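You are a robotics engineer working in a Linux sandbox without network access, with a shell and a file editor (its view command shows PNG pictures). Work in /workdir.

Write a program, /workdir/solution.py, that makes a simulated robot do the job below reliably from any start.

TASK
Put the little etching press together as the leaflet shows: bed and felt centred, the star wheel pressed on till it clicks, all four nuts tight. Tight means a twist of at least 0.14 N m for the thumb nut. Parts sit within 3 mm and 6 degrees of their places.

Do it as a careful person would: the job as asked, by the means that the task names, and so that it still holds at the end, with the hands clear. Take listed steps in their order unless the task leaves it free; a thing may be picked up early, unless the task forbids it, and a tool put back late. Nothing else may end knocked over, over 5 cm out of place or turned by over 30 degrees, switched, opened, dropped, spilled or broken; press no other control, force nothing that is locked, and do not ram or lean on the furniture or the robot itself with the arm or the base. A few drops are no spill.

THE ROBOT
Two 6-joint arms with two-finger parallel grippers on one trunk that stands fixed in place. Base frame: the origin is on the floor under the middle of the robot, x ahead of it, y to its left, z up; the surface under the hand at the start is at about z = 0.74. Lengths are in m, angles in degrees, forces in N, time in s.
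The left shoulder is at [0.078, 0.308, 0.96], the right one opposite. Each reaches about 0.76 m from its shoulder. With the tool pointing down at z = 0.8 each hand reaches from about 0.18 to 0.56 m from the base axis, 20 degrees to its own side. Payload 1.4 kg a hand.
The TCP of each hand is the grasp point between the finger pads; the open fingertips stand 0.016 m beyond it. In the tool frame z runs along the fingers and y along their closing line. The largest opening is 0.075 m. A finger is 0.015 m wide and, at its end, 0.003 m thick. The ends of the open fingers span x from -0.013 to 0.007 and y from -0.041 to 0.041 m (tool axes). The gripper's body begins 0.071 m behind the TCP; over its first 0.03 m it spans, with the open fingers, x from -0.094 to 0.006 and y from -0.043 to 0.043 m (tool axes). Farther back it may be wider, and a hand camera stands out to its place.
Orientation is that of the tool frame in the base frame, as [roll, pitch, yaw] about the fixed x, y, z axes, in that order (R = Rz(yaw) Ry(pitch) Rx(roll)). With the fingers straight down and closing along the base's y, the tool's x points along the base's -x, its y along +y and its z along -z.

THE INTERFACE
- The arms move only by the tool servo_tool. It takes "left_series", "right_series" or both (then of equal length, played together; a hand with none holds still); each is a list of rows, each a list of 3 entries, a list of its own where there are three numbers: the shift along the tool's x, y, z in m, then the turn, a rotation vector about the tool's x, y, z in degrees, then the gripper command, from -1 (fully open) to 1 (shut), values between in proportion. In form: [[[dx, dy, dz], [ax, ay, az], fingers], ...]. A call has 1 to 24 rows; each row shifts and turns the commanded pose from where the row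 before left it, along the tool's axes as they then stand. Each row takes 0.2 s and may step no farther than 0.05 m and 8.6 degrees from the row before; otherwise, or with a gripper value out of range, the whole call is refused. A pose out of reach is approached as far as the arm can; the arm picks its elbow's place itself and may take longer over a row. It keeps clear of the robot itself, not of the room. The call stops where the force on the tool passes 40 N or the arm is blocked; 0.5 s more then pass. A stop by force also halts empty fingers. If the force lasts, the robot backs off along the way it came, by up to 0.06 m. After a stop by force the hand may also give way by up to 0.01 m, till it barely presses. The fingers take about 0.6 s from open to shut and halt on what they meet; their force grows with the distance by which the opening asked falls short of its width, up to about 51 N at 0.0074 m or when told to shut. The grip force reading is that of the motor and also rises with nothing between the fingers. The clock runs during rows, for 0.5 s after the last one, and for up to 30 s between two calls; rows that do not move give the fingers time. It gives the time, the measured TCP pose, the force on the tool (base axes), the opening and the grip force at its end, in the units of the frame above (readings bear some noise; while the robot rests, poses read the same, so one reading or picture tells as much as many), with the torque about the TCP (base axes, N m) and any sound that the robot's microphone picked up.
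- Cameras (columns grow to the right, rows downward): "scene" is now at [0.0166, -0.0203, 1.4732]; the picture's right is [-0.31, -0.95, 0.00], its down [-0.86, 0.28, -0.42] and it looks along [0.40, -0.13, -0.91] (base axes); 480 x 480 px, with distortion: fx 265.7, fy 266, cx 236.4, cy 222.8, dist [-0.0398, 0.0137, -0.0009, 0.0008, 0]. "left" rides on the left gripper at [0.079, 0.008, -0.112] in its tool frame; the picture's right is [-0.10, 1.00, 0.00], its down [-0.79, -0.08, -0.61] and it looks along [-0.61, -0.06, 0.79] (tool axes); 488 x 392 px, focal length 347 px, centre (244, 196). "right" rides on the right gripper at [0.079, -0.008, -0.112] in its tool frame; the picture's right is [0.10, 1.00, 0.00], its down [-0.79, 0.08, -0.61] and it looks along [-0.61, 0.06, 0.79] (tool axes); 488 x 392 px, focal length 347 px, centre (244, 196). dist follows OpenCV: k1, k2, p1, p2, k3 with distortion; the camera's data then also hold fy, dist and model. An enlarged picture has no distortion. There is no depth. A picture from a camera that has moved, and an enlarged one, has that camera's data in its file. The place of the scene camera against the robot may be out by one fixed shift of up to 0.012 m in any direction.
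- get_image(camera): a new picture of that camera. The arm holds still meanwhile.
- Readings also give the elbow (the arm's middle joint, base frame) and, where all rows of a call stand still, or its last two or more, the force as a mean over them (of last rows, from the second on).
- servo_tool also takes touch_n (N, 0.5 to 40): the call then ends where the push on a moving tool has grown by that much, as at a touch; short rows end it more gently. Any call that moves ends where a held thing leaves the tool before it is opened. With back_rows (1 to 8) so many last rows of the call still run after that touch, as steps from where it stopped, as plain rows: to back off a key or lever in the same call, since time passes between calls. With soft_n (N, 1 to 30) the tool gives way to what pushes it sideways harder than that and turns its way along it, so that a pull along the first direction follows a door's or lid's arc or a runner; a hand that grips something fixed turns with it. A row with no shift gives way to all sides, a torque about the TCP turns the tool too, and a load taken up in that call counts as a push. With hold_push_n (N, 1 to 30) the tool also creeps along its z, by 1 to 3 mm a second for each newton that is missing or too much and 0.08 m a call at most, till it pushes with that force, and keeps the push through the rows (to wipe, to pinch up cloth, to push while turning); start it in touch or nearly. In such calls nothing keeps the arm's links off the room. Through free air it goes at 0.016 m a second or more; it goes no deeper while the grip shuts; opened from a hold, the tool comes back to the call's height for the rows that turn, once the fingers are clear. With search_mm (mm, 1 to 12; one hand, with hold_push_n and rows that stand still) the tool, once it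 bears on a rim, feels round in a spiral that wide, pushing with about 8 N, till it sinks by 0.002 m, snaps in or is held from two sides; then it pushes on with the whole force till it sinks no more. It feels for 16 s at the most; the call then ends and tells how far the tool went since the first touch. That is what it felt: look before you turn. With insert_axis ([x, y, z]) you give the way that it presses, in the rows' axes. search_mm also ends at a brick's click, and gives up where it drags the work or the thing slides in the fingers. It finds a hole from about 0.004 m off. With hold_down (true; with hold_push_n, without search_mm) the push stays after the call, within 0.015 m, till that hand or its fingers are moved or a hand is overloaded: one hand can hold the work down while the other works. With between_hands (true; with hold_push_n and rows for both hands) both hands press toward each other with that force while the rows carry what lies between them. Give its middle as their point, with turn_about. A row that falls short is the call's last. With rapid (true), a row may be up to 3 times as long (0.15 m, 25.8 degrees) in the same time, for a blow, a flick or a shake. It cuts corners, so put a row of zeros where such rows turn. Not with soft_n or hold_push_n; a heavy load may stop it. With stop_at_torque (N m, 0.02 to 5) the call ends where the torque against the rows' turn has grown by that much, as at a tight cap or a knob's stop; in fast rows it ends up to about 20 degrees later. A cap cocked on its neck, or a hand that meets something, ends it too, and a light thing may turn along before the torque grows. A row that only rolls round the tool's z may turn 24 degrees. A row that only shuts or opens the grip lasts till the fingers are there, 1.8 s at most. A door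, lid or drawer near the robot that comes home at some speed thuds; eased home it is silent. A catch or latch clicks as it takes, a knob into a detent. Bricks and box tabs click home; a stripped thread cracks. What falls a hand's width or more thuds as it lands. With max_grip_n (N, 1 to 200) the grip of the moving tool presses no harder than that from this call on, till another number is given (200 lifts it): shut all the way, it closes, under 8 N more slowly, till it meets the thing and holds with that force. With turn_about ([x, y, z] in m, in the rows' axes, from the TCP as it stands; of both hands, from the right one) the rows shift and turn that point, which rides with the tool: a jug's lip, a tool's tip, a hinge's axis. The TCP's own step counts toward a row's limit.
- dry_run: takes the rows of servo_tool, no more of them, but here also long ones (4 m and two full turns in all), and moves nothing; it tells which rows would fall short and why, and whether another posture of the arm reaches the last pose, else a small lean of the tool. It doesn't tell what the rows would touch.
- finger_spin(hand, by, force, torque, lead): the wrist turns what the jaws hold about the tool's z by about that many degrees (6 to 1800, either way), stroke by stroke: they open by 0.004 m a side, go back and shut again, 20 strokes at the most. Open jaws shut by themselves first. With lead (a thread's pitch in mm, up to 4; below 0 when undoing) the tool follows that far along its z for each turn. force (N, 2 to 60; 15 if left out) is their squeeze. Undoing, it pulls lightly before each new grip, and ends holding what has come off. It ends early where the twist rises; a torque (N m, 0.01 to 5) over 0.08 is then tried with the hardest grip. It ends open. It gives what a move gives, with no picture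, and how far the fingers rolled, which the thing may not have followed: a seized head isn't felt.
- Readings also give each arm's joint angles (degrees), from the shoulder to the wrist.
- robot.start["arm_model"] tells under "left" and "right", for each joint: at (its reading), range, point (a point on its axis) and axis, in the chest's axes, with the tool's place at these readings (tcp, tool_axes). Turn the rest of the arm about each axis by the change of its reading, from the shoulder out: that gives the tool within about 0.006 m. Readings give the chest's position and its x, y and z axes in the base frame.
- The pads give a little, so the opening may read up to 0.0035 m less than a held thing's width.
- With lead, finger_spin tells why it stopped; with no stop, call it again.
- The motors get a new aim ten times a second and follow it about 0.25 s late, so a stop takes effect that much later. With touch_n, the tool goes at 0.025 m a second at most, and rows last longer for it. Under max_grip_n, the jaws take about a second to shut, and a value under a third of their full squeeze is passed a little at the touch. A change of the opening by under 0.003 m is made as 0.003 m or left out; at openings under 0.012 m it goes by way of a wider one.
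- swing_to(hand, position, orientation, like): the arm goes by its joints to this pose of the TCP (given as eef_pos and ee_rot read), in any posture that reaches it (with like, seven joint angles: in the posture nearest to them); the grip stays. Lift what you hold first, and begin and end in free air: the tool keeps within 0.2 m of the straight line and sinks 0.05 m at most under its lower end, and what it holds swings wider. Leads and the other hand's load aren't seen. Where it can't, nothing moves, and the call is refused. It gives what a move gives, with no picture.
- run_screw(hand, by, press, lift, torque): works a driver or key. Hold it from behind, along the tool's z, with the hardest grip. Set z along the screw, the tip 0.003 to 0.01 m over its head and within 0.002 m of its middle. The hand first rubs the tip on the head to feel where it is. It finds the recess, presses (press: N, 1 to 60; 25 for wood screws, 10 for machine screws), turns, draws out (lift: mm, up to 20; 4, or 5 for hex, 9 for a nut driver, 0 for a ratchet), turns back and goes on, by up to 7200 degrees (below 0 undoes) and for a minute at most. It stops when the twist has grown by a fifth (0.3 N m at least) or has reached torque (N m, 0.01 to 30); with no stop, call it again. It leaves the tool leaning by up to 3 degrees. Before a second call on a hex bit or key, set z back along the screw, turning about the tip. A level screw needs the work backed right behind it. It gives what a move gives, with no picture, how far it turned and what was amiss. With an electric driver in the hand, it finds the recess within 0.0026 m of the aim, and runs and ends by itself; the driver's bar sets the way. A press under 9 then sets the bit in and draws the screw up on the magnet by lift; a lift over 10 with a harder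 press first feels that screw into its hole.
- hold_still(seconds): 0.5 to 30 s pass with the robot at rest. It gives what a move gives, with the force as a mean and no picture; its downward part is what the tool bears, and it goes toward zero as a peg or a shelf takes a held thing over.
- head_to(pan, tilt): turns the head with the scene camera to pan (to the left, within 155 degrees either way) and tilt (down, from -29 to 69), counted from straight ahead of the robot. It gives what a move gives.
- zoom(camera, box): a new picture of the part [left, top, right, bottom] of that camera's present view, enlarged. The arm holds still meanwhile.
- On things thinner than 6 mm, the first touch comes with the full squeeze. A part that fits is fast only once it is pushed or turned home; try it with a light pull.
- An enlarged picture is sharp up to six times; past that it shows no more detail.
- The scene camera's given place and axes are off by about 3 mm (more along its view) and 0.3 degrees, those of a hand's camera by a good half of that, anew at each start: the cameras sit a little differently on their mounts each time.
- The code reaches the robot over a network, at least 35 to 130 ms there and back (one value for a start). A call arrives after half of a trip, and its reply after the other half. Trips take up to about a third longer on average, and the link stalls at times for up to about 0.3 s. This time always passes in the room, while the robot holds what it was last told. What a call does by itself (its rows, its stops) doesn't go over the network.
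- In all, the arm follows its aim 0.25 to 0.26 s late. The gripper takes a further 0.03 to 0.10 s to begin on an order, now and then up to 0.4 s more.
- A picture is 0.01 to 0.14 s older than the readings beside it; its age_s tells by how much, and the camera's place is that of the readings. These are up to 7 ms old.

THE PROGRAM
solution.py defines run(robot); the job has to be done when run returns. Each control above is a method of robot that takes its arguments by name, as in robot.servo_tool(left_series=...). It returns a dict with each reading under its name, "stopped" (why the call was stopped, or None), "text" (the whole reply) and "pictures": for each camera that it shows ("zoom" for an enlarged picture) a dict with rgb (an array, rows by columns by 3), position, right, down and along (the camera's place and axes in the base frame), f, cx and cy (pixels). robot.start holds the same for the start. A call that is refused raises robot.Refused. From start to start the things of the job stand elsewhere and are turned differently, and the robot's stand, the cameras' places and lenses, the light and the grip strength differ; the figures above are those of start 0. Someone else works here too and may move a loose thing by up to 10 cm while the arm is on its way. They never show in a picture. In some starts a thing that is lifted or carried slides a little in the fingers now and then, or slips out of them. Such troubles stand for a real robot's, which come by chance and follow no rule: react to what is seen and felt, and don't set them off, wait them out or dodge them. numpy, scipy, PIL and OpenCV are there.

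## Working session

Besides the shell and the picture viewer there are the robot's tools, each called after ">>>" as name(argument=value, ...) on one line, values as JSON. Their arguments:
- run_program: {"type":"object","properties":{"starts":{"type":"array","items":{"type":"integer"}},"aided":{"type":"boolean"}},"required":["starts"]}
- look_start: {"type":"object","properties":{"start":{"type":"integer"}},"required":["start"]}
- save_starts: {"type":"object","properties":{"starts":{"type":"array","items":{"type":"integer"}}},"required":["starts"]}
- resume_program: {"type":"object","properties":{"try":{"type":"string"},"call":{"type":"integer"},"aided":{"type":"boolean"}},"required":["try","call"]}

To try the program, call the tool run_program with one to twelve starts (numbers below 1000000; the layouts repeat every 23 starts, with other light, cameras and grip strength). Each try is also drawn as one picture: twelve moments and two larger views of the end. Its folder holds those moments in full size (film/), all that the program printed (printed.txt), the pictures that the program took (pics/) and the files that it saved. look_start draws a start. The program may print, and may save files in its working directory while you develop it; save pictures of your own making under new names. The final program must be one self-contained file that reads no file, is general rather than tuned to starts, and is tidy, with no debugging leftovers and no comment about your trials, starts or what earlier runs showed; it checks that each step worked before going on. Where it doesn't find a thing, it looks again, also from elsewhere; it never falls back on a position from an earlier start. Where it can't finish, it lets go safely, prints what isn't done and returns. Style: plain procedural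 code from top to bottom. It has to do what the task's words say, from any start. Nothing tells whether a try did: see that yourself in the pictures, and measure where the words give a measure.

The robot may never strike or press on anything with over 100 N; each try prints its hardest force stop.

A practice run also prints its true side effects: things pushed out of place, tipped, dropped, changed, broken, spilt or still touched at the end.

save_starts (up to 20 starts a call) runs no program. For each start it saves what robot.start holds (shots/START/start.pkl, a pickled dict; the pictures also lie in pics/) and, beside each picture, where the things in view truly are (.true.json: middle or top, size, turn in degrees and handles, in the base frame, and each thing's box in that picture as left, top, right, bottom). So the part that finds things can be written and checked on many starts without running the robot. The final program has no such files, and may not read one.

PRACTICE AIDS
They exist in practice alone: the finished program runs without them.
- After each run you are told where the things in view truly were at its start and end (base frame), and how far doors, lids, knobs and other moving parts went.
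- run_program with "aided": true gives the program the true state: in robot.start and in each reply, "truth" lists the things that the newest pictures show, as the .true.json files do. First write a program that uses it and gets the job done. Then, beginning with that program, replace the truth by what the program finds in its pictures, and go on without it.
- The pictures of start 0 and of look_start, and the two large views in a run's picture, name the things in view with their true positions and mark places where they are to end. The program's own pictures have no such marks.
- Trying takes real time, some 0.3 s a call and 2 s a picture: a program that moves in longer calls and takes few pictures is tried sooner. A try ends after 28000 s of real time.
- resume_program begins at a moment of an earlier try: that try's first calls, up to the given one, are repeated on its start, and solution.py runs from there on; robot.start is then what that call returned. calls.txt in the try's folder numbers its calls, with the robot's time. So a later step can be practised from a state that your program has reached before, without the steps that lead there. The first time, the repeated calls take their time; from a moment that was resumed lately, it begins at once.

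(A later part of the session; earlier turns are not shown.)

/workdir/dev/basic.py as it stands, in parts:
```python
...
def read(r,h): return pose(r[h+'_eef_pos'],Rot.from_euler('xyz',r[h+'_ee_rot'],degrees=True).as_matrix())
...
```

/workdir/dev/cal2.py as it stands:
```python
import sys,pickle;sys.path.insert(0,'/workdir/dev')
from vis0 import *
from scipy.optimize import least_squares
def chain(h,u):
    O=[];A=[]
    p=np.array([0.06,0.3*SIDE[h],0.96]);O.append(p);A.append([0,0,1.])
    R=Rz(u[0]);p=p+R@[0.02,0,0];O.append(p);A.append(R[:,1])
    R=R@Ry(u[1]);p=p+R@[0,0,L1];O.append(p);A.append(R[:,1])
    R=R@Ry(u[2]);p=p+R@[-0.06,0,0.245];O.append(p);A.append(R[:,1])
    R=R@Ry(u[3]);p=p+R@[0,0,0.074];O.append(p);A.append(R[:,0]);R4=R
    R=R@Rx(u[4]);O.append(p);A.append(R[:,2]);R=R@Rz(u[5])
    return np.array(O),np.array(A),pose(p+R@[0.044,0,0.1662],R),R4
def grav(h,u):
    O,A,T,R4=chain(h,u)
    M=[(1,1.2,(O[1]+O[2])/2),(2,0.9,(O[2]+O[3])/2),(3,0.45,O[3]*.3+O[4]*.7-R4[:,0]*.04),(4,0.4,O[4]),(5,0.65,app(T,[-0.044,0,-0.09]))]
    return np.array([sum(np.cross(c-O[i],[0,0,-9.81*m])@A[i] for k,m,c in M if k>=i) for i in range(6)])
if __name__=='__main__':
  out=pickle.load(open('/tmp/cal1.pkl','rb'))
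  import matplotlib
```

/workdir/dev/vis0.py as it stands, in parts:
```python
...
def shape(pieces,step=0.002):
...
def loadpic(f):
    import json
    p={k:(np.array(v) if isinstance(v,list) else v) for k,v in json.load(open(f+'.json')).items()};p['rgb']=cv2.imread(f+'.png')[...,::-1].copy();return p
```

```bash
mkdir -p /workdir/src && cd /workdir && cat > src/10_geometry.py <<'E'
"""Put the little etching press together.

Every part has a model made of convex pieces. The models' edges are fitted to the pictures, and one Kalman
filter keeps the poses of all parts together with the errors of both arms and of all cameras. Grasps and paths
are planned against the same models. Lengths are in mm and angles in degrees, except in the calls to the robot.
"""
import functools
import itertools
from types import SimpleNamespace as Record

import cv2
import numpy as np
from scipy.spatial import ConvexHull
from scipy.spatial.transform import Rotation

cv2.setNumThreads(1)
RAD = np.pi / 180
X, Y, Z = np.eye(3)


class Trouble(Exception):
    """A step did not work out."""


# ---------------------------------------------------------------- poses

def norm(v):
    return np.linalg.norm(v, axis=-1)


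def unit(v):
    v = np.asarray(v, float)
    return v / np.maximum(norm(v), 1e-12)[..., None]


def shift(v):
    """The pose (or poses) of a pure translation."""
    v = np.asarray(v, float)
    T = np.zeros(v.shape[:-1] + (4, 4)) + np.eye(4)
    T[..., :3, 3] = v
    return T


def turn(axis, angle=1.0):
    """The pose (or poses) of a pure rotation by the rotation vector axis * angle."""
    v = np.asarray(angle, float)[..., None] * np.asarray(axis, float)
    T = shift(np.zeros(v.shape))
    T[..., :3, :3] = Rotation.from_rotvec(v.reshape(-1, 3), degrees=True).as_matrix().reshape(v.shape + (3,))
    return T


def frame(origin, x, y, z):
    T = shift(origin + 0 * x + 0 * y + 0 * z)
    T[..., :3, 0], T[..., :3, 1], T[..., :3, 2] = x, y, z
    return T


def inverse(T):
    back = np.zeros(T.shape) + np.eye(4)
    back[..., :3, :3] = np.swapaxes(T[..., :3, :3], -1, -2)
    back[..., :3, 3:] = -back[..., :3, :3] @ T[..., :3, 3:]
    return back


def apply(T, points):
    """Points (n by 3) carried by a pose, or by each of many poses."""
    return points @ np.swapaxes(T[..., :3, :3], -1, -2) + T[..., None, :3, 3]


def spot(T, point=(0, 0, 0)):
    """Where a point given in a frame lies."""
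    return T[..., :3, :3] @ np.asarray(point, float) + T[..., :3, 3]


def nudge(T, step):
    """A pose shifted by step[:3] and turned about its own origin by step[3:], both in the outer axes."""
    moved = turn(step[..., 3:]) @ T
    moved[..., :3, 3] = T[..., :3, 3] + step[..., :3]
    return moved


def between(A, B):
    """The step that nudges pose A to pose B."""
    rotation = Rotation.from_matrix(B[..., :3, :3] @ np.swapaxes(A[..., :3, :3], -1, -2))
    return np.concatenate([B[..., :3, 3] - A[..., :3, 3], rotation.as_rotvec(degrees=True)], axis=-1)


def angle_between(a, b):
    return np.arccos(np.clip((unit(a) * unit(b)).sum(-1), -1, 1)) / RAD


def swing(a, b):
    """The shortest rotation vector that takes direction a to direction b."""
    return unit(np.cross(a, b)) * angle_between(a, b)[..., None]


def across(d):
    """Two unit vectors at right angles to d."""
    a = unit(np.cross(d, Z if abs(d[2]) < 0.9 else X))
    return a, np.cross(d, a)


# ---------------------------------------------------------------- shapes

def prism(outline, low, high, axis=2):
    order = ([2, 0, 1], [0, 2, 1], [0, 1, 2])[axis]
    A, B = (np.array([[a, b, c] for a, b in outline], float)[:, order] for c in (low, high))
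    return loft(A, B)


def loft(A, B):
    """The convex piece between two polygons with matching corners."""
    A, B = np.asarray(A, float), np.asarray(B, float)
    lines = [(P[i - 1], P[i]) for P in (A, B) for i in range(len(P))] + list(zip(A, B))
    return dict(lines=lines, ribs=lines, corners=np.r_[A, B])


def box(x0, x1, y0, y1, z0, z1):
    return prism([(x0, y0), (x1, y0), (x1, y1), (x0, y1)], z0, z1)


def circle(centre, axis, radius, count):
    """Points round a circle, and its tangents there."""
    a, b = across(axis)
    t = np.arange(count)[:, None] * 2 * np.pi / count
    return centre + radius * (a * np.cos(t) + b * np.sin(t)), b * np.cos(t) - a * np.sin(t)


def rod(a, b, radius):
    a, b = np.array(a, float), np.array(b, float)
    axis, count = unit(b - a), 6 if radius < 5 else 12
    A, B = (circle(end, axis, radius, count)[0] for end in (a, b))
    return dict(rods=[(a, b, radius)], rings=[(a, axis, radius), (b, axis, radius)], corners=np.r_[A, B],
                ribs=list(zip(A, B))[::2 if radius < 8 else 1])


def ring(centre, axis, radius):
    """The rim of a hole."""
    return dict(rings=[(np.array(centre, float), axis, radius)])


def ball(centre, radius):
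    centre = np.array(centre, float)
    return dict(balls=[(centre, radius)], corners=np.concatenate([circle(centre, d, radius, 8)[0] for d in (X, Y, Z)]))


def along(a, b, step):
    count = max(1, round(norm(b - a) / step))
    return a + (b - a) * ((np.arange(count) + 0.5) / count)[:, None]


def make_shape(pieces, step=1.0):
    """Gather what is needed to draw a shape's edges (sampled every step) and to measure distances to it."""
    def gather(key):
        return [item for piece in pieces for item in piece.get(key, [])]

    edges = [(along(a, b, step), unit(b - a)) for a, b in gather('lines')]
    edges += [circle(c, d, r, max(10, round(2 * np.pi * r / step))) for c, d, r in gather('rings')]
    hulls = [ConvexHull(piece['corners']).equations for piece in pieces if 'corners' in piece]
    hulls = [planes[np.unique(planes.round(4) + 0, axis=0, return_index=True)[1]] for planes in hulls]
    corners = np.unique(np.array(gather('corners')).round(3), axis=0)
    probes = np.concatenate([corners] + [along(a, b, 5) for a, b in gather('ribs')])
    return Record(points=np.concatenate([p for p, _ in edges]), step=step,
                  tangents=np.concatenate([d + 0 * p for p, d in edges]), rods=gather('rods'), balls=gather('balls'),
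                  hulls=hulls, planes=np.concatenate(hulls), starts=np.cumsum([0] + [len(h) for h in hulls[:-1]]),
                  solids=[piece['corners'] for piece in pieces if 'corners' in piece], corners=corners,
                  probes=probes, low=corners.min(0), high=corners.max(0), radius=norm(corners).max())


def outline(shape, eye):
    """Points and tangents of all edges of a shape, with the contours of its round pieces as seen from eye."""
    points, tangents = [shape.points], [shape.tangents]
    for a, b, radius in shape.rods:
        axis = unit(b - a)
        to_eye = eye - a - axis * ((eye - a) @ axis)
        k, out = min(radius / max(norm(to_eye), 1e-6), 0.99), unit(to_eye)
        for side in (1, -1):
            offset = radius * (out * k + side * np.cross(axis, out) * np.sqrt(1 - k * k))
            points.append(along(a, b, shape.step) + offset)
            tangents.append(axis + 0 * points[-1])
    for centre, radius in shape.balls:
        p, t = circle(centre, unit(eye - centre), radius, round(2 * np.pi * radius / shape.step))
        points.append(p)
        tangents.append(t)
    return np.concatenate(points), np.concatenate(tangents)


def hidden(shape, points, eye, slack=0.12):
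    """Whether the shape, shrunk by slack, lies between eye and each point."""
    planes = shape.planes
    at_eye = planes[:, :3] @ eye + planes[:, 3] + slack
    fall = at_eye - (points @ planes[:, :3].T + planes[:, 3] + slack)
    cut = at_eye / np.where(np.abs(fall) < 1e-9, 1e-9, fall)
    entering = fall > -1e-9
    enter = np.maximum.reduceat(np.where(entering, cut, 0), shape.starts, axis=1)
    leave = np.minimum.reduceat(np.where(entering, 1, cut), shape.starts, axis=1)
    return (np.maximum(enter, 0) < np.minimum(leave, 1)).any(1)


def gap(shape, points, most=30.0):
    """The distance of points from a shape (below 0 inside it), up to most."""
    result = np.full(points.shape[:-1], most)
    near = ((points > shape.low - most) & (points < shape.high + most)).all(-1)
    if near.any():
        close = points[near].T
        result[near] = np.min([(h[:, :3] @ close + h[:, 3:]).max(0) for h in shape.hulls], axis=0).clip(max=most)
    return result
E
cat > src/20_parts.py <<'E'


# ---------------------------------------------------------------- the parts

TABLE = 740.0
BOARD = 9.0
SLEEPER = 8.0
ROD_TOP = 155.0
SIGNS = (1, -1)
RODS = [(28 * sx, 38 * sy) for sx in SIGNS for sy in SIGNS]


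def base_pieces():
    """Origin under the middle of the plate; the red mark is on the side of -y."""
    pieces = [box(-105, 105, -50, 50, 0, 12), box(-30, 30, -52, -50, 2.5, 10.5)]
    pieces += [rod([x, y, 12], [x, y, ROD_TOP], 2.6) for x, y in RODS]
    for x, y in itertools.product((78, -78), (35, -35)):
        pieces.append(box(x - 8.5, x + 8.5, y - 4.6, y + 4.6, 12, 58))
        for s in SIGNS:
            prong = [(x + s * 3.5, 58), (x + s * 8.5, 58), (x + s * 8.5, 68), (x + s * 5.5, 68), (x + s * 3.5, 65)]
            pieces.append(prism(prong, y - 4.6, y + 4.6, axis=1))
    return pieces


def cheek_pieces():
    pieces = [box(-6.5, 6.5, -8, 8, 0, 35)]
    for s in SIGNS:
        column = [(s * 6.5, 0), (s * 39, 0), (s * 39, 112), (s * 8.5, 112), (s * 6.5, 109)]
        pieces += [prism(column, -8, 8, axis=1), ring([s * 28, 0, 112], Z, 3.4), ring([s * 28, 0, 0], Z, 3.4)]
    return pieces


def roller_pieces(*lengths):
    return [rod([0, a, 0], [0, b, 0], radius) for a, b, radius in lengths]


def wheel_pieces():
    """Origin at the mouth of the hub's hole."""
    pieces = [rod([0, 0, 0], [0, 0, 32], 11)]
    for d in (X, Y, -X, -Y):
        pieces += [rod(10.7 * d + 16 * Z, 41 * d + 16 * Z, 3), ball(46 * d + 16 * Z, 6)]
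    return pieces


def block_pieces():
    return [box(-6, 6, -8, 8, -14, 14), box(-10, 10, 8.7, 11.5, -4, 14), box(-10, 10, -11.5, -8.7, -4, 14)]


def bridge_pieces():
    return [box(-39, 39, -8, 8, -5, 5)] + [ring([x, 0, z], Z, 3.4) for x in (28, -28) for z in (5, -5)]


def nut_pieces():
    corners = [(12 * np.cos(a), 12 * np.sin(a)) for a in np.arange(12) * 30 * RAD]
    return [prism(corners, -7, 7), ring([0, 0, 7], Z, 3.1), ring([0, 0, -7], Z, 3.1)]


SHAPES = dict(
    base=make_shape(base_pieces(), 2),
    cheek=make_shape(cheek_pieces(), 1.5),
    guide=make_shape(roller_pieces((-29, 29, 7), (-41, -29, 3), (29, 41, 3))),
    drive=make_shape(roller_pieces((-29, 29, 15), (-58, -29, 6), (29, 47, 6), (-70, -58, 4))),
    wheel=make_shape(wheel_pieces()),
    bed=make_shape([box(-100, 100, -28, 28, -5, 5)], 1.5),
    felt=make_shape([box(-70, 70, -27, 27, -2.5, 2.5)], 1.5),
    top=make_shape(roller_pieces((-29, 29, 15), (-47, -29, 6), (29, 47, 6))),
    block=make_shape(block_pieces(), 0.7),
    bridge=make_shape(bridge_pieces()),
    nut=make_shape(nut_pieces(), 0.7))

# The places of the parts in the frame of the base.
SEATS = dict(
    cheek=[shift([0, y, 12]) for y in (38, -38)],
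    guide=[shift([x, 0, 61]) for x in (78, -78)],
    drive=[shift([0, 0, 53])],
    wheel=[shift([0, -58, 53]) @ turn(X, 90)],
    bed=[shift([0, 0, 73])],
    felt=[shift([0, 0, 80.5])],
    top=[shift([0, 0, 98])],
    block=[shift([0, y, 118]) for y in (38, -38)],
    bridge=[shift([0, y, 137]) for y in (38, -38)],
    nut=[shift([x, y, 149]) for x, y in RODS])

# Height of a finger along the tool's z, its extent in x there and its thickness.
FINGER = [(16, -5, 7, 3), (6, -14, 7.4, 5.5), (-12, -27, 8, 10.5), (-30, -42, 9, 17), (-44, -60, 9.5, 22),
          (-55, -94, 10, 30), (-68, -94, 10, 30)]
WIDEST = 75.0


@functools.cache
def gripper_shape(opening):
    """The gripper with its camera in the tool's frame, for an opening in whole mm."""
    pieces = [box(-94, 19, -50, 50, -88, -68), box(-88, -68, -15, 15, -109, -88),
              rod([-44, 0, -88], [-44, 0, -200], 31), box(-13, 80, -14, 14, -128, -108),
              box(72, 107, -26, 26, -141, -115)]
    for s in SIGNS:
        inner = s * opening / 2
        slices = [[(x0, inner, z), (x1, inner, z), (x1, inner + s * t, z), (x0, inner + s * t, z)]
                  for z, x0, x1, t in FINGER]
        pieces += [loft(a, b) for a, b in zip(slices, slices[1:])]
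    return make_shape(pieces, 20)
E
cat > src/30_arm.py <<'E'


# ---------------------------------------------------------------- the arms' geometry

SHOULDER = np.array([60, 300, 960.])
UPPER_ARM, FOREARM, WRIST, HAND = 264, np.array([-60, 0, 245.]), 74, np.array([44, 0, 166.2])
STRAIGHT = np.arctan2(-FOREARM[0], FOREARM[2]) / RAD
LOWEST = np.array([-100, -88, STRAIGHT, -88, -88, -118])
HIGHEST = np.array([100, 118, 175, 88, 88, 118])
JOINT_AXES = np.array([Z, Y, Y, Y, X, Z])


def links(arm, u):
    """The frames of the six joints and of the tool for joint angles u."""
    offsets = [SHOULDER * [1, arm.side, 1], 20 * X, UPPER_ARM * Z, FOREARM, WRIST * Z, 0 * Z]
    T, frames = np.eye(4), []
    for j, offset in enumerate(offsets):
        T = T @ shift(offset) @ turn(JOINT_AXES[j], u[..., j])
        frames.append(T)
    return frames + [T @ shift(HAND)]


def forward(arm, u):
    return links(arm, u)[-1]


def solve(arm, T):
    """The joint angles for tool poses; the elbow's angle falls below STRAIGHT where the pose is too far."""
    w = spot(T, -HAND) - SHOULDER * [1, arm.side, 1]
    heading = np.arctan2(w[..., 1], w[..., 0]) / RAD
    M = turn(Z, -heading) @ T
    pitch = np.arctan2(M[..., 0, 2], M[..., 2, 2])
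    out = np.hypot(w[..., 0], w[..., 1]) - 20 - WRIST * np.sin(pitch)
    up = w[..., 2] - WRIST * np.cos(pitch)
    forearm = norm(FOREARM)
    cosine = (out ** 2 + up ** 2 - UPPER_ARM ** 2 - forearm ** 2) / (2 * UPPER_ARM * forearm)
    bend = np.arccos(np.clip(cosine, -1, 1))
    shoulder = (np.arctan2(out, up) - np.arctan2(forearm * np.sin(bend), UPPER_ARM + forearm * np.cos(bend))) / RAD
    elbow = STRAIGHT + bend / RAD - 100 * np.maximum(cosine - 1, 0)
    return np.stack([heading, shoulder, elbow, (pitch / RAD - shoulder - elbow + 180) % 360 - 180,
                     np.arcsin(np.clip(-M[..., 1, 2], -1, 1)) / RAD, np.arctan2(M[..., 1, 0], M[..., 1, 1]) / RAD], -1)


def gravity_load(arm, u):
    """Roughly the torque (N m) that the arm's own weight puts on each joint."""
    frames = links(arm, u)
    at = [spot(T) for T in frames]
    weights = [(1, 12, (at[1] + at[2]) / 2), (2, 9, (at[2] + at[3]) / 2), (3, 4.5, spot(frames[3], [-40, 0, 52])),
               (4, 4, at[4]), (5, 6.5, spot(frames[6], [-44, 0, -90]))]
    torques = [sum((np.cross(centre - at[j], -weight * Z) * (frames[j][..., :3, :3] @ JOINT_AXES[j])).sum(-1)
                   for link, weight, centre in weights if link >= j) for j in range(6)]
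    return np.stack(torques, -1) / 1000
E
cat dev/cal3.py dev/cal5.py | head -70; python3 - <<'E'
import sys;sys.path.insert(0,'/workdir/dev')
from cal2 import *
for u in ([0,30,77,67,0,0],[0,10,120,50,0,0],[0,60,40,45,20,60]): print(grav('left',np.array(u,float)))
p=loadpic('/workdir/start0/pics/000_scene')
for uv in ([20,395],[390,265],[427,322],[18,478]):
    d=p['along']+p['right']*(uv[0]-p['cx'])/p['f']+p['down']*(uv[1]-p['cy'])/p['f']
    print([ (p['position']+d*(z-p['position'][2])/d[2]).round(3) for z in (0.85,0.893)])
E
```

```text
import sys;sys.path.insert(0,'/workdir/dev')
from cal2 import *
out=pickle.load(open('/tmp/cal1.pkl','rb'))
def e6(A,B): return np.r_[(B[:3,3]-A[:3,3])*1000,lg(B[:3,:3]@A[:3,:3].T)]
def tw(ax,o,c): return np.r_[np.cross(ax,c-o)*1000*np.pi/180,ax]
for s in out:
  tr,_=pickle.load(open(f'runs/006_start{s}/log.pkl','rb'));c=np.array(tr['centre'])
  for h in ('right','left'):
    D=[d for d in out[s] if d['h']==h and d['score']>0.65]
    U=np.array([ik(h,d['Tr'])[0] for d in D]);tau=np.array([grav(h,u) for u in U]);dr=np.sign(U-np.array([d['u0'] for d in D]))
    for name in ('off','off sag','off sag sign','off sag dir','off sag sign dir', 'off sag sign dir geo'):
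        x=None
        for it in range(3):
            Js=[];ys=[]
            for d,u,t,r in zip(D,U,tau,dr):
                F=np.concatenate([np.diag(v) for k,v in (('off',np.ones(6)),('sag',t),('sign',np.tanh(t/0.05)),('dir',r)) if k in name],axis=1)
                dq=F@x[:F.shape[1]] if x is not None else np.zeros(6)
                O,A,T,_=chain(h,u+dq);Jq=np.array([tw(a,o,c) for o,a in zip(O,A)]).T
                C=T@d['X'];Jc=np.c_[np.r_[C[:3,:3],np.zeros((3,3))],np.array([tw(a,C[:3,3],c) for a in C[:3,:3].T]).T]
                Jb=np.eye(6)[:,[0,1,5]]
                G=d['Tt']@inv(T);y=np.r_[(app(G,c)-c)*1000,lg(G[:3,:3])]+Jq@dq
                Js.append(np.c_[Jq@F,Jc,Jb]);ys.append(y)
                if 'geo' in name: Js[-1]=np.c_[Js[-1],np.eye(6)[:,[2,3,4]]]
            J=np.concatenate(Js);y=np.concatenate(ys);sg=np.tile([.5,.5,.5,.15,.15,.15],len(D));n=F.shape[1]
            pr=np.r_[np.full(n,3.),[2]*3,[.2]*3,[.4,.4,.3],[5,1,1][:3*('geo' in name)]];w=np.ones(len(y))
            for k in range(6):
                W=w/sg**2;x=np.linalg.solve(J.T@(J*W[:,None])+np.diag(1/pr**2),J.T@(y*W));r=y-J@x;w=1/(1+(r/sg/2)**2)
        print(s,h,f'{name:22s}',(np.median(np.abs(r.reshape(-1,6)),0)*1.48).round(2))
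        if name.endswith('sign dir'): print(x[:n].reshape(-1,6).round(2),x[n:].round(2))
import sys;sys.path.insert(0,'/workdir/dev')
from cal2 import *
from geo1 import *
G.update(h=12.3,rr=2.6,rt=153.5,pw=8.5,py=35,pt=4.6,pz=68.2,sz=58,w=50.2)
S=base(G)
np.set_printoptions(precision=2)
for s in (19,5):
    tr,log=pickle.load(open(f'runs/007_start{s}/log.pkl','rb'))
    Rb=Rz(tr['yaw']);TB=pose(np.r_[tr['centre'][:2],0.74]+Rb@[0,0.001,0],Rb);T=None;rec=[]
    for h,r,q,x in log:
        p=q['pictures'][h]
        if T is None: T,f=fit(S,p,inv(campose(p))@TB,50);C0=campose(p)
        T,f=fit(S,p,inv(campose(p))@C0@T,0);C0=campose(p)
        X=pose([0.079,0.0077*SIDE[h],-0.112],rv([-28.42,-31.35,91.77] if h=='left' else [-30.56,-27.70,81.1]))
        rec.append((x['j'],x['u'],ik(h,campose(p)@inv(X))[0],TB@inv(T)@inv(X),ik(h,read(r,h))[0]))
    for j in range(6):
        Rr=[r for r in rec if r[0]==j];u0=Rr[-1][1];O,A,_,_=chain(h,u0);c=np.array(tr['centre'])
        Jq=np.array([np.r_[np.cross(a,c-o)*17.45/.2,a/.1] for o,a in zip(O,A)]).T
        tv=[]
        for r in Rr:
            G_=r[3]@inv(Rr[0][3]);y=np.r_[(app(G_,c)-c)*1000/.2,lg(G_[:3,:3])/.1]-Jq@(r[2]-Rr[0][2]);tv.append(y@Jq[:,j]/(Jq[:,j]@Jq[:,j]))
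        print(s,h,'joint',j);print('  cmd ',np.array([r[1][j]-u0[j] for r in Rr]));print('  read',np.array([r[2][j]-u0[j] for r in Rr]));print('  t-r ',np.array(tv))
[0.     9.0323 5.1475 0.33   0.     0.    ]
[0.     5.8538 4.5046 0.1766 0.     0.    ]
[ 0.     12.5183  5.7897  0.9749 -0.1361 -0.    ]
[array([0.067, 0.415, 0.85 ]), array([0.063, 0.385, 0.893])]
[array([ 0.073, -0.428,  0.85 ]), array([ 0.069, -0.4  ,  0.893])]
[array([-0.066, -0.435,  0.85 ]), array([-0.06 , -0.407,  0.893])]
[array([-0.065,  0.416,  0.85 ]), array([-0.059,  0.386,  0.893])]
```

```bash
cd /workdir && cat > src/40_filter.py <<'E'


# ---------------------------------------------------------------- what is known, and how well

world = Record(robot=None, cov=np.zeros((0, 0)), bodies=[], parts=[], fixtures=[], boards=[], arms=[], scene=None,
               base=None)

USUAL_LOAD = np.array([0, 9, 5, 0.4, 0, 0])
PLAY = np.array([0.17, 0.06, 0.04, 0.05, 0.1, 0.08])
WANDER = np.array([0.05, 0.07, 0.07, 0.1, 0.1, 0.1])


def claim(sigmas):
    """Add unknowns with these standard deviations to the filter and return their indices."""
    count = len(world.cov)
    world.cov = np.pad(world.cov, (0, len(sigmas)))
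    world.cov[count:, count:] = np.diag(np.square(sigmas))
    return slice(count, count + len(sigmas))


def six(mm, degrees):
    """Standard deviations of a pose; each argument is one number, or a pair for level and upright."""
    return np.concatenate([np.broadcast_to(v, 2)[[0, 0, 1]] for v in (mm, degrees)]).astype(float)


def add_body(T, sigmas, on=None, **more):
    """A rigid body with pose T in the frame of what it is on: an arm, another body or (None) the room."""
    body = Record(T=T, on=on, slot=claim(sigmas), **more)
    world.bodies.append(body)
    return body


def is_arm(thing):
    return hasattr(thing, 'side')


def error_terms(arm, u, play):
    """A joint is off by a constant, by its sag, by its play and by a wandering rest: the four factors."""
    return np.stack([1 + 0 * u, gravity_load(arm, u) - USUAL_LOAD, play + 0 * u, 1 + 0 * u], axis=-2)


def joint_error(arm, u, play=0):
    return (error_terms(arm, u, play) * arm.error).sum(-2)


def true_joints(arm):
    return arm.read + joint_error(arm, arm.read, arm.play)


def where(thing):
    """The pose of a body, or of an arm's tool, in the room."""
    if thing is None:
        return np.eye(4)
    return thing.tool if is_arm(thing) else where(thing.on) @ thing.T


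def both(R):
    return np.kron(np.eye(2), R[:3, :3])


def sway(thing, point):
    """How a point riding on a thing shifts and turns with each unknown of the filter."""
    J = np.zeros((6, len(world.cov)))
    if thing is None:
        return J
    if is_arm(thing):
        frames = links(thing, true_joints(thing))
        axes = [T[:3, :3] @ axis for T, axis in zip(frames, JOINT_AXES)]
        screws = np.array([np.r_[np.cross(a, point - spot(T)) * RAD, a] for T, a in zip(frames, axes)]).T
        J[:, thing.slot] = np.hstack([screws * term for term in error_terms(thing, thing.read, thing.play)])
        return J
    lever = np.eye(6)
    lever[:3, 3:] = np.cross(np.eye(3), point - spot(where(thing))).T * RAD
    J[:, thing.slot] = lever @ both(where(thing.on))
    return J + sway(thing.on, point)


def absorb(H, information, pull):
    """Kalman update with a measurement of H @ unknowns, given by its information matrix and vector."""
    cross = world.cov @ H.T
    gain = cross @ np.linalg.inv(np.eye(len(H)) + information @ H @ cross)
    change = gain @ pull
    world.cov = world.cov - gain @ information @ cross.T
    world.cov = (world.cov + world.cov.T) / 2
    for body in world.bodies:
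        body.T = nudge(body.T, change[body.slot])
    for arm in world.arms:
        arm.error += change[arm.slot].reshape(4, 6)
        arm.tool = forward(arm, true_joints(arm))


def assume(body, T, sigmas):
    """Take it as measured that a body has the pose T on what it is on."""
    H = np.eye(len(world.cov))[body.slot]
    absorb(H, np.diag(sigmas ** -2.0), between(body.T, T) / sigmas ** 2)


def loosen(body, sigmas):
    """Allow for the body having moved."""
    world.cov[body.slot, body.slot] += np.diag(np.square(sigmas))


def attach(body, holder):
    """From now on the body rides on holder."""
    T = where(body)
    F = both(where(holder)).T @ (sway(body, spot(T)) - sway(holder, spot(T)))
    rows = F @ world.cov
    rows[:, body.slot] = rows @ F.T
    world.cov[body.slot, :], world.cov[:, body.slot] = rows, rows.T
    body.T, body.on = inverse(where(holder)) @ T, holder


def restart(body, T, sigmas, holder=None):
    """Forget where a body was, and begin anew from a pose in the room."""
    world.cov[body.slot, :] = world.cov[:, body.slot] = 0
    body.T, body.on = inverse(where(holder)) @ T, holder
    loosen(body, sigmas)


def note_joints(arm, u):
    """Follow the arm to new joint readings."""
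    change = u - arm.read
    play = np.clip(arm.play + change / PLAY, -1, 1)
    keep = np.exp(-np.abs(change).max() / 25)
    rest = slice(arm.slot.stop - 6, arm.slot.stop)
    world.cov[rest, :] *= keep
    world.cov[:, rest] *= keep
    world.cov[rest, rest] += np.diag((1 - keep ** 2) * WANDER ** 2 + (0.15 * PLAY * (play - arm.play)) ** 2)
    arm.error[3] *= keep
    arm.read, arm.play = u, play
    arm.tool = forward(arm, true_joints(arm))


def tool_reading(reply, arm):
    T = shift(np.array(reply[arm.name + '_eef_pos']) * 1000)
    T[:3, :3] = Rotation.from_euler('xyz', reply[arm.name + '_ee_rot'], degrees=True).as_matrix()
    return T


def camera_reading(picture):
    U, _, V = np.linalg.svd(np.c_[picture['right'], picture['down'], picture['along']])
    return frame(np.array(picture['position']) * 1000, *(U @ V).T)


def add_camera(name, picture, T, sigmas, on=None):
    height, width = picture['rgb'].shape[:2]
    return add_body(T, sigmas, on, name=name, given=T, size=np.array([width, height]), f=picture['f'],
                    centre=np.array([picture['cx'], picture['cy']]), barrel=picture.get('dist', [0, 0])[:2])


def wake(robot):
    """Set up the arms and cameras from the first readings."""
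    world.robot = robot
    pictures = robot.start['pictures']
    world.scene = add_camera('scene', pictures['scene'], camera_reading(pictures['scene']), six(7, 0.4))
    for name, side in (('left', 1), ('right', -1)):
        sigmas = np.r_[2, 2.5, 2, 3, 1.5, 2.5, 0, 0.25, 0.25, 0.3, 0.3, 0.3, 0.04 + 0 * PLAY, WANDER]
        arm = Record(name=name, side=side, slot=claim(sigmas), error=np.zeros((4, 6)), play=np.zeros(6), load=None,
                     opening=robot.start[name + '_opening'] * 1000, fingers=-1.0, force=np.zeros(3))
        arm.error[2] = -PLAY
        arm.aim = tool_reading(robot.start, arm)
        arm.read = solve(arm, arm.aim)
        arm.tool = arm.aim
        arm.camera = add_camera(name, pictures[name], inverse(arm.aim) @ camera_reading(pictures[name]),
                                six(1.5, 0.25), arm)
        world.arms.append(arm)
E
cat > src/50_vision.py <<'E'


# ---------------------------------------------------------------- fitting models to pictures

def pixels(view, points):
    """Where points given in the camera's frame lie in a view."""
    return points[..., :2] / np.maximum(points[..., 2:], 1) * view.f + view.centre


def make_view(camera, rgb, f, centre):
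    return Record(camera=camera, rgb=rgb, f=f, centre=np.array(centre), size=np.array(rgb.shape[1::-1]),
                  smooth=cv2.GaussianBlur(rgb.astype(np.float32), (0, 0), 0.8))


def zoom(camera, low, high, most=6):
    """An enlarged view of at least this box of the camera's picture."""
    share = np.clip(((high - low) / camera.size).max(), 1 / most, 1)
    half = camera.size * share / 2
    middle = np.clip((low + high) / 2, half, camera.size - half)
    box_ = np.r_[middle - half, middle + half].clip(0, np.tile(camera.size, 2))
    picture = world.robot.zoom(camera=camera.name, box=box_.tolist())['pictures']['zoom']
    if camera.on is not None:
        note_joints(camera.on, solve(camera.on, camera_reading(picture) @ inverse(camera.given)))
    return make_view(camera, picture['rgb'], picture['f'], (picture['cx'], picture['cy']))


def plain_pixels(camera, points):
    """Where points of the room lie in a camera's own picture, with the lens's distortion."""
    seen = apply(inverse(where(camera)), points)
    flat = (seen[:, :2] / np.maximum(seen[:, 2:], 1)).clip(-1.2, 1.2)
    r2 = (flat ** 2).sum(1, keepdims=True)
    return flat * (1 + camera.barrel[0] * r2 + camera.barrel[1] * r2 ** 2) * camera.f + camera.centre


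def zoom_on(camera, points, margin=8.0):
    """An enlarged view of points of the room, with a margin in mm around them."""
    uv = plain_pixels(camera, points)
    pad = margin * camera.f / norm(points - spot(where(camera))).min()
    return zoom(camera, (uv.min(0) - pad).clip(0, camera.size), (uv.max(0) + pad).clip(0, camera.size),
                6 if camera.on is None else 4)


def screens(part):
    """All that may hide a part from a camera: shapes, their poses and how much to shrink them by."""
    things = [(other.shape, where(other), 0.12) for other in world.parts if other is not part and other.found]
    things += [(board.shape, where(board), 0.8) for board in world.boards if board is not part]
    things += [(gripper_shape(round(arm.opening)), arm.tool, -0.6) for arm in world.arms]
    return things + [(limb, T, 0) for arm in world.arms for limb, T in limbs(arm, true_joints(arm))]


def in_sight(points, eye, things):
    """Which points of the room none of the things hides from eye."""
    clear = np.ones(len(points), bool)
    if not len(points):
        return clear
    middle = points.mean(0)
    spread, way = norm(points - middle).max(), unit(middle - eye)
    for shape, T, slack in things:
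        centre = spot(T, (shape.low + shape.high) / 2) - eye
        off = norm(centre - way * np.clip(centre @ way, 0, norm(middle - eye)))
        if off < spread + norm(shape.high - shape.low) / 2 and clear.any():
            back = inverse(T)
            clear[clear] = ~hidden(shape, apply(back, points[clear]), spot(back, eye), slack)
    return clear


def edge_samples(shape, T, view, C, things):
    """The visible edge points of a shape at T from a camera at C, with their pixels, normals and weights."""
    eye = spot(inverse(T), spot(C))
    points, tangents = outline(shape, eye)
    M = inverse(C) @ T
    seen = apply(M, points)
    uv = pixels(view, seen)
    keep = np.flatnonzero((seen[:, 2] > 20) & ((uv > 3) & (uv < view.size - 4)).all(1))
    keep = keep[~hidden(shape, points[keep], eye)]
    keep = keep[in_sight(apply(T, points[keep]), spot(C), things)]
    way = (pixels(view, apply(M, points[keep] + 0.1 * tangents[keep])) - uv[keep]) * 10
    return Record(points=points[keep], uv=uv[keep], normals=unit(way)[:, ::-1] * [-1, 1],
                  weights=np.minimum(1, norm(way) * shape.step / 3))


def edge_slopes(samples, T, view, C):
    """How far each sample moves along its normal for a nudge of the shape."""
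    room = apply(T, samples.points)
    seen = apply(inverse(C), room)
    slope = np.c_[samples.normals, -(samples.normals * seen[:, :2]).sum(1) / seen[:, 2]] * view.f / seen[:, 2:]
    slope = slope @ C[:3, :3].T
    return np.c_[slope, np.cross(room - spot(T), slope) * RAD], pixels(view, seen)


def nearby_edges(view, samples, reach):
    """The four strongest edges of the picture along each sample's normal: their offsets and strengths (0 to 1)."""
    steps = np.arange(-reach - 2, reach + 3, dtype=np.float32)
    profile = 0
    for aside in (-1.5, 0, 1.5):
        start = samples.uv - 0.5 + samples.normals[:, ::-1] * [aside, -aside]
        grid = (start[:, None] + samples.normals[:, None] * steps[:, None]).astype(np.float32)
        profile = profile + cv2.remap(view.smooth, grid, None, cv2.INTER_LINEAR, borderMode=cv2.BORDER_REPLICATE)
    slope = norm(profile[:, 2:] - profile[:, :-2]) / 6
    a, b, c = slope[:, :-2], slope[:, 1:-1], slope[:, 2:]
    peaks = np.where((b > a) & (b >= c), b, 0)
    offsets = (steps[2:-2] + 0.5 * (a - c) / np.minimum(a - 2 * b + c, -1e-6)) * (peaks > 0)
    best = np.argsort(-peaks, axis=1)[:, :4]
    peaks = np.take_along_axis(peaks, best, 1)
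    return np.take_along_axis(offsets, best, 1), peaks ** 2 / (peaks ** 2 + 4.0 ** 2)


def likely_shifts(view, samples, reach, count):
    """The shifts (pixels) within reach at which the samples lie best on edges of their own direction."""
    low = (samples.uv.min(0) - reach - 4).clip(0).astype(int) // 2 * 2
    high = np.minimum(samples.uv.max(0) + reach + 4, view.size).astype(int) // 2 * 2
    small = cv2.resize(view.smooth[low[1]:high[1], low[0]:high[0]], None, fx=0.5, fy=0.5, interpolation=cv2.INTER_AREA)
    gx, gy = cv2.Sobel(small, -1, 1, 0) / 8, cv2.Sobel(small, -1, 0, 1) / 8
    r = int(reach / 2)
    bins = np.round(np.arctan2(samples.normals[:, 1], samples.normals[:, 0]) / np.pi * 8).astype(int) % 8
    cells = np.round((samples.uv - low) / 2 - 0.5).astype(int)
    votes = np.zeros((2 * r + 1, 2 * r + 1), np.float32)
    for b in np.unique(bins):
        c, s = np.cos(b * np.pi / 8), np.sin(b * np.pi / 8)
        head_on, aside = ((gx * c + gy * s) ** 2).sum(2), ((gy * c - gx * s) ** 2).sum(2)
        match = cv2.GaussianBlur((head_on / (head_on + 4 * aside + 25)).astype(np.float32), (0, 0), 1)
        match = cv2.copyMakeBorder(match, r, r + 2, r, r + 2, cv2.BORDER_CONSTANT, value=0.1)
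        for (u, v), weight in zip(cells[bins == b], samples.weights[bins == b]):
            votes += weight * match[v:v + 2 * r + 1, u:u + 2 * r + 1]
    peaks = np.argwhere(votes == cv2.dilate(votes, np.ones((5, 5), np.uint8)))
    return (peaks[np.argsort(-votes[tuple(peaks.T)])[:count], ::-1] - r) * 2.0


def settle(shape, T, step, view, C, things, prior, doubt):
    """Refine the nudge that lays a shape on the picture's edges, from about doubt pixels off."""
    stages = [(20, (8, 6, 4, 3)), (10, (3, 2.5, 2, 1.5)), (5, (1.5, 1, 1, 0.8))]
    for reach, widths in stages[0 if doubt > 3.5 else 1:]:
        samples = edge_samples(shape, nudge(T, step), view, C, things)
        if samples.weights.sum() < 8:
            return Record(score=0.0, amount=0.0)
        offsets, strengths = nearby_edges(view, samples, reach)
        for width in np.repeat(widths, 2):
            J, uv = edge_slopes(samples, nudge(T, step), view, C)
            misses = offsets - ((uv - samples.uv) * samples.normals).sum(1, keepdims=True)
            shares = strengths * np.exp(-0.5 * (misses / width) ** 2)
            shares /= shares.sum(1, keepdims=True) + 0.15
            information = J.T @ (J * (shares.sum(1) * samples.weights / width ** 2)[:, None])
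            pull = J.T @ ((shares * misses).sum(1) * samples.weights / width ** 2) + information @ step
            step = np.linalg.solve(information + prior, pull)
    amount = samples.weights.sum()
    return Record(score=shares.sum(1) @ samples.weights / amount, amount=amount, step=step, information=information,
                  pull=pull, surprise=np.sqrt(step @ prior @ step), T=nudge(T, step))


def fit(shape, T, cov, view, things, tries=3):
    """The best fit of a shape expected at T with the covariance cov; its score runs from 0 to about 0.85."""
    C = where(view.camera)
    samples = edge_samples(shape, T, view, C, things)
    if samples.weights.sum() < 8:
        return Record(score=0.0, amount=0.0)
    cov = cov + 1e-4 * np.eye(6)
    prior = np.linalg.inv(cov)
    J = edge_slopes(samples, T, view, C)[0]
    doubt = np.sqrt(np.percentile(((J @ cov) * J).sum(1), 90))
    starts = [np.zeros(6)]
    if doubt > 3.5:
        shifts = likely_shifts(view, samples, min(3 * doubt, 150), tries)
        starts = [np.linalg.solve(J.T @ J / 100 + prior, J.T @ (samples.normals @ s) / 100) for s in shifts]
    fits = [settle(shape, T, step, view, C, things, prior, doubt) for step in starts]
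    return max(fits, key=lambda found: found.score and found.score - 0.002 * found.surprise ** 2)


def sight(part, view, least=0.48):
    """Fit a part to a view and, if it is there, learn from it."""
    for _ in range(4):
        T, C = where(part), where(view.camera)
        H = sway(part, spot(T)) - sway(view.camera, spot(T))
        found = fit(part.shape, T, H @ world.cov @ H.T, view, screens(part))
        part.last = found
        if found.score < least or found.surprise > 7:
            return False
        way = spot(T, (part.shape.low + part.shape.high) / 2) - spot(C)
        curved = 0.03 * norm(found.step[3:]) * np.r_[[norm(way) * RAD * 3] * 3, [3] * 3] * (norm(found.step[:3]) > 4)
        floor = np.diag(six(0.0004 * norm(way), 0.1 + 4 / part.shape.radius) ** 2 + curved ** 2)
        floor[:3, :3] += np.outer(way, way) * 0.003 ** 2
        damp = np.linalg.inv(np.eye(6) + found.information @ floor)
        absorb(H, damp @ found.information, damp @ found.pull)
        if curved[0] < 0.5:
            break
    return True


def look(camera, parts, points=None, margin=8.0):
    """Take an enlarged picture of some parts (or of the points given) and return those that were seen in it."""
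    if points is None:
        points = np.concatenate([apply(where(part), part.shape.corners) for part in parts])
    H = sway(parts[0], points.mean(0)) - sway(camera, points.mean(0))
    view = zoom_on(camera, points, margin + 2 * np.sqrt(np.diag(H @ world.cov @ H.T)[:3].max()))
    world.view = view
    return [part for part in parts if sight(part, view)]
E
cat > build.py <<'E'
import sys,glob,re
src=''.join(open(f).read() for f in sorted(glob.glob('/workdir/src/*.py')))
open('/workdir/dev/lib.py','w').write(src)
if len(sys.argv)>1:
    src+='\n\nimport sys;sys.path.insert(0,"/workdir/dev")\n'+open('/workdir/dev/aid.py').read()+'\n'+open(sys.argv[1]).read()
open('/workdir/solution.py','w').write(src)
print(len(src.split('\n')),'lines')
E
```

```text
(no output)
```

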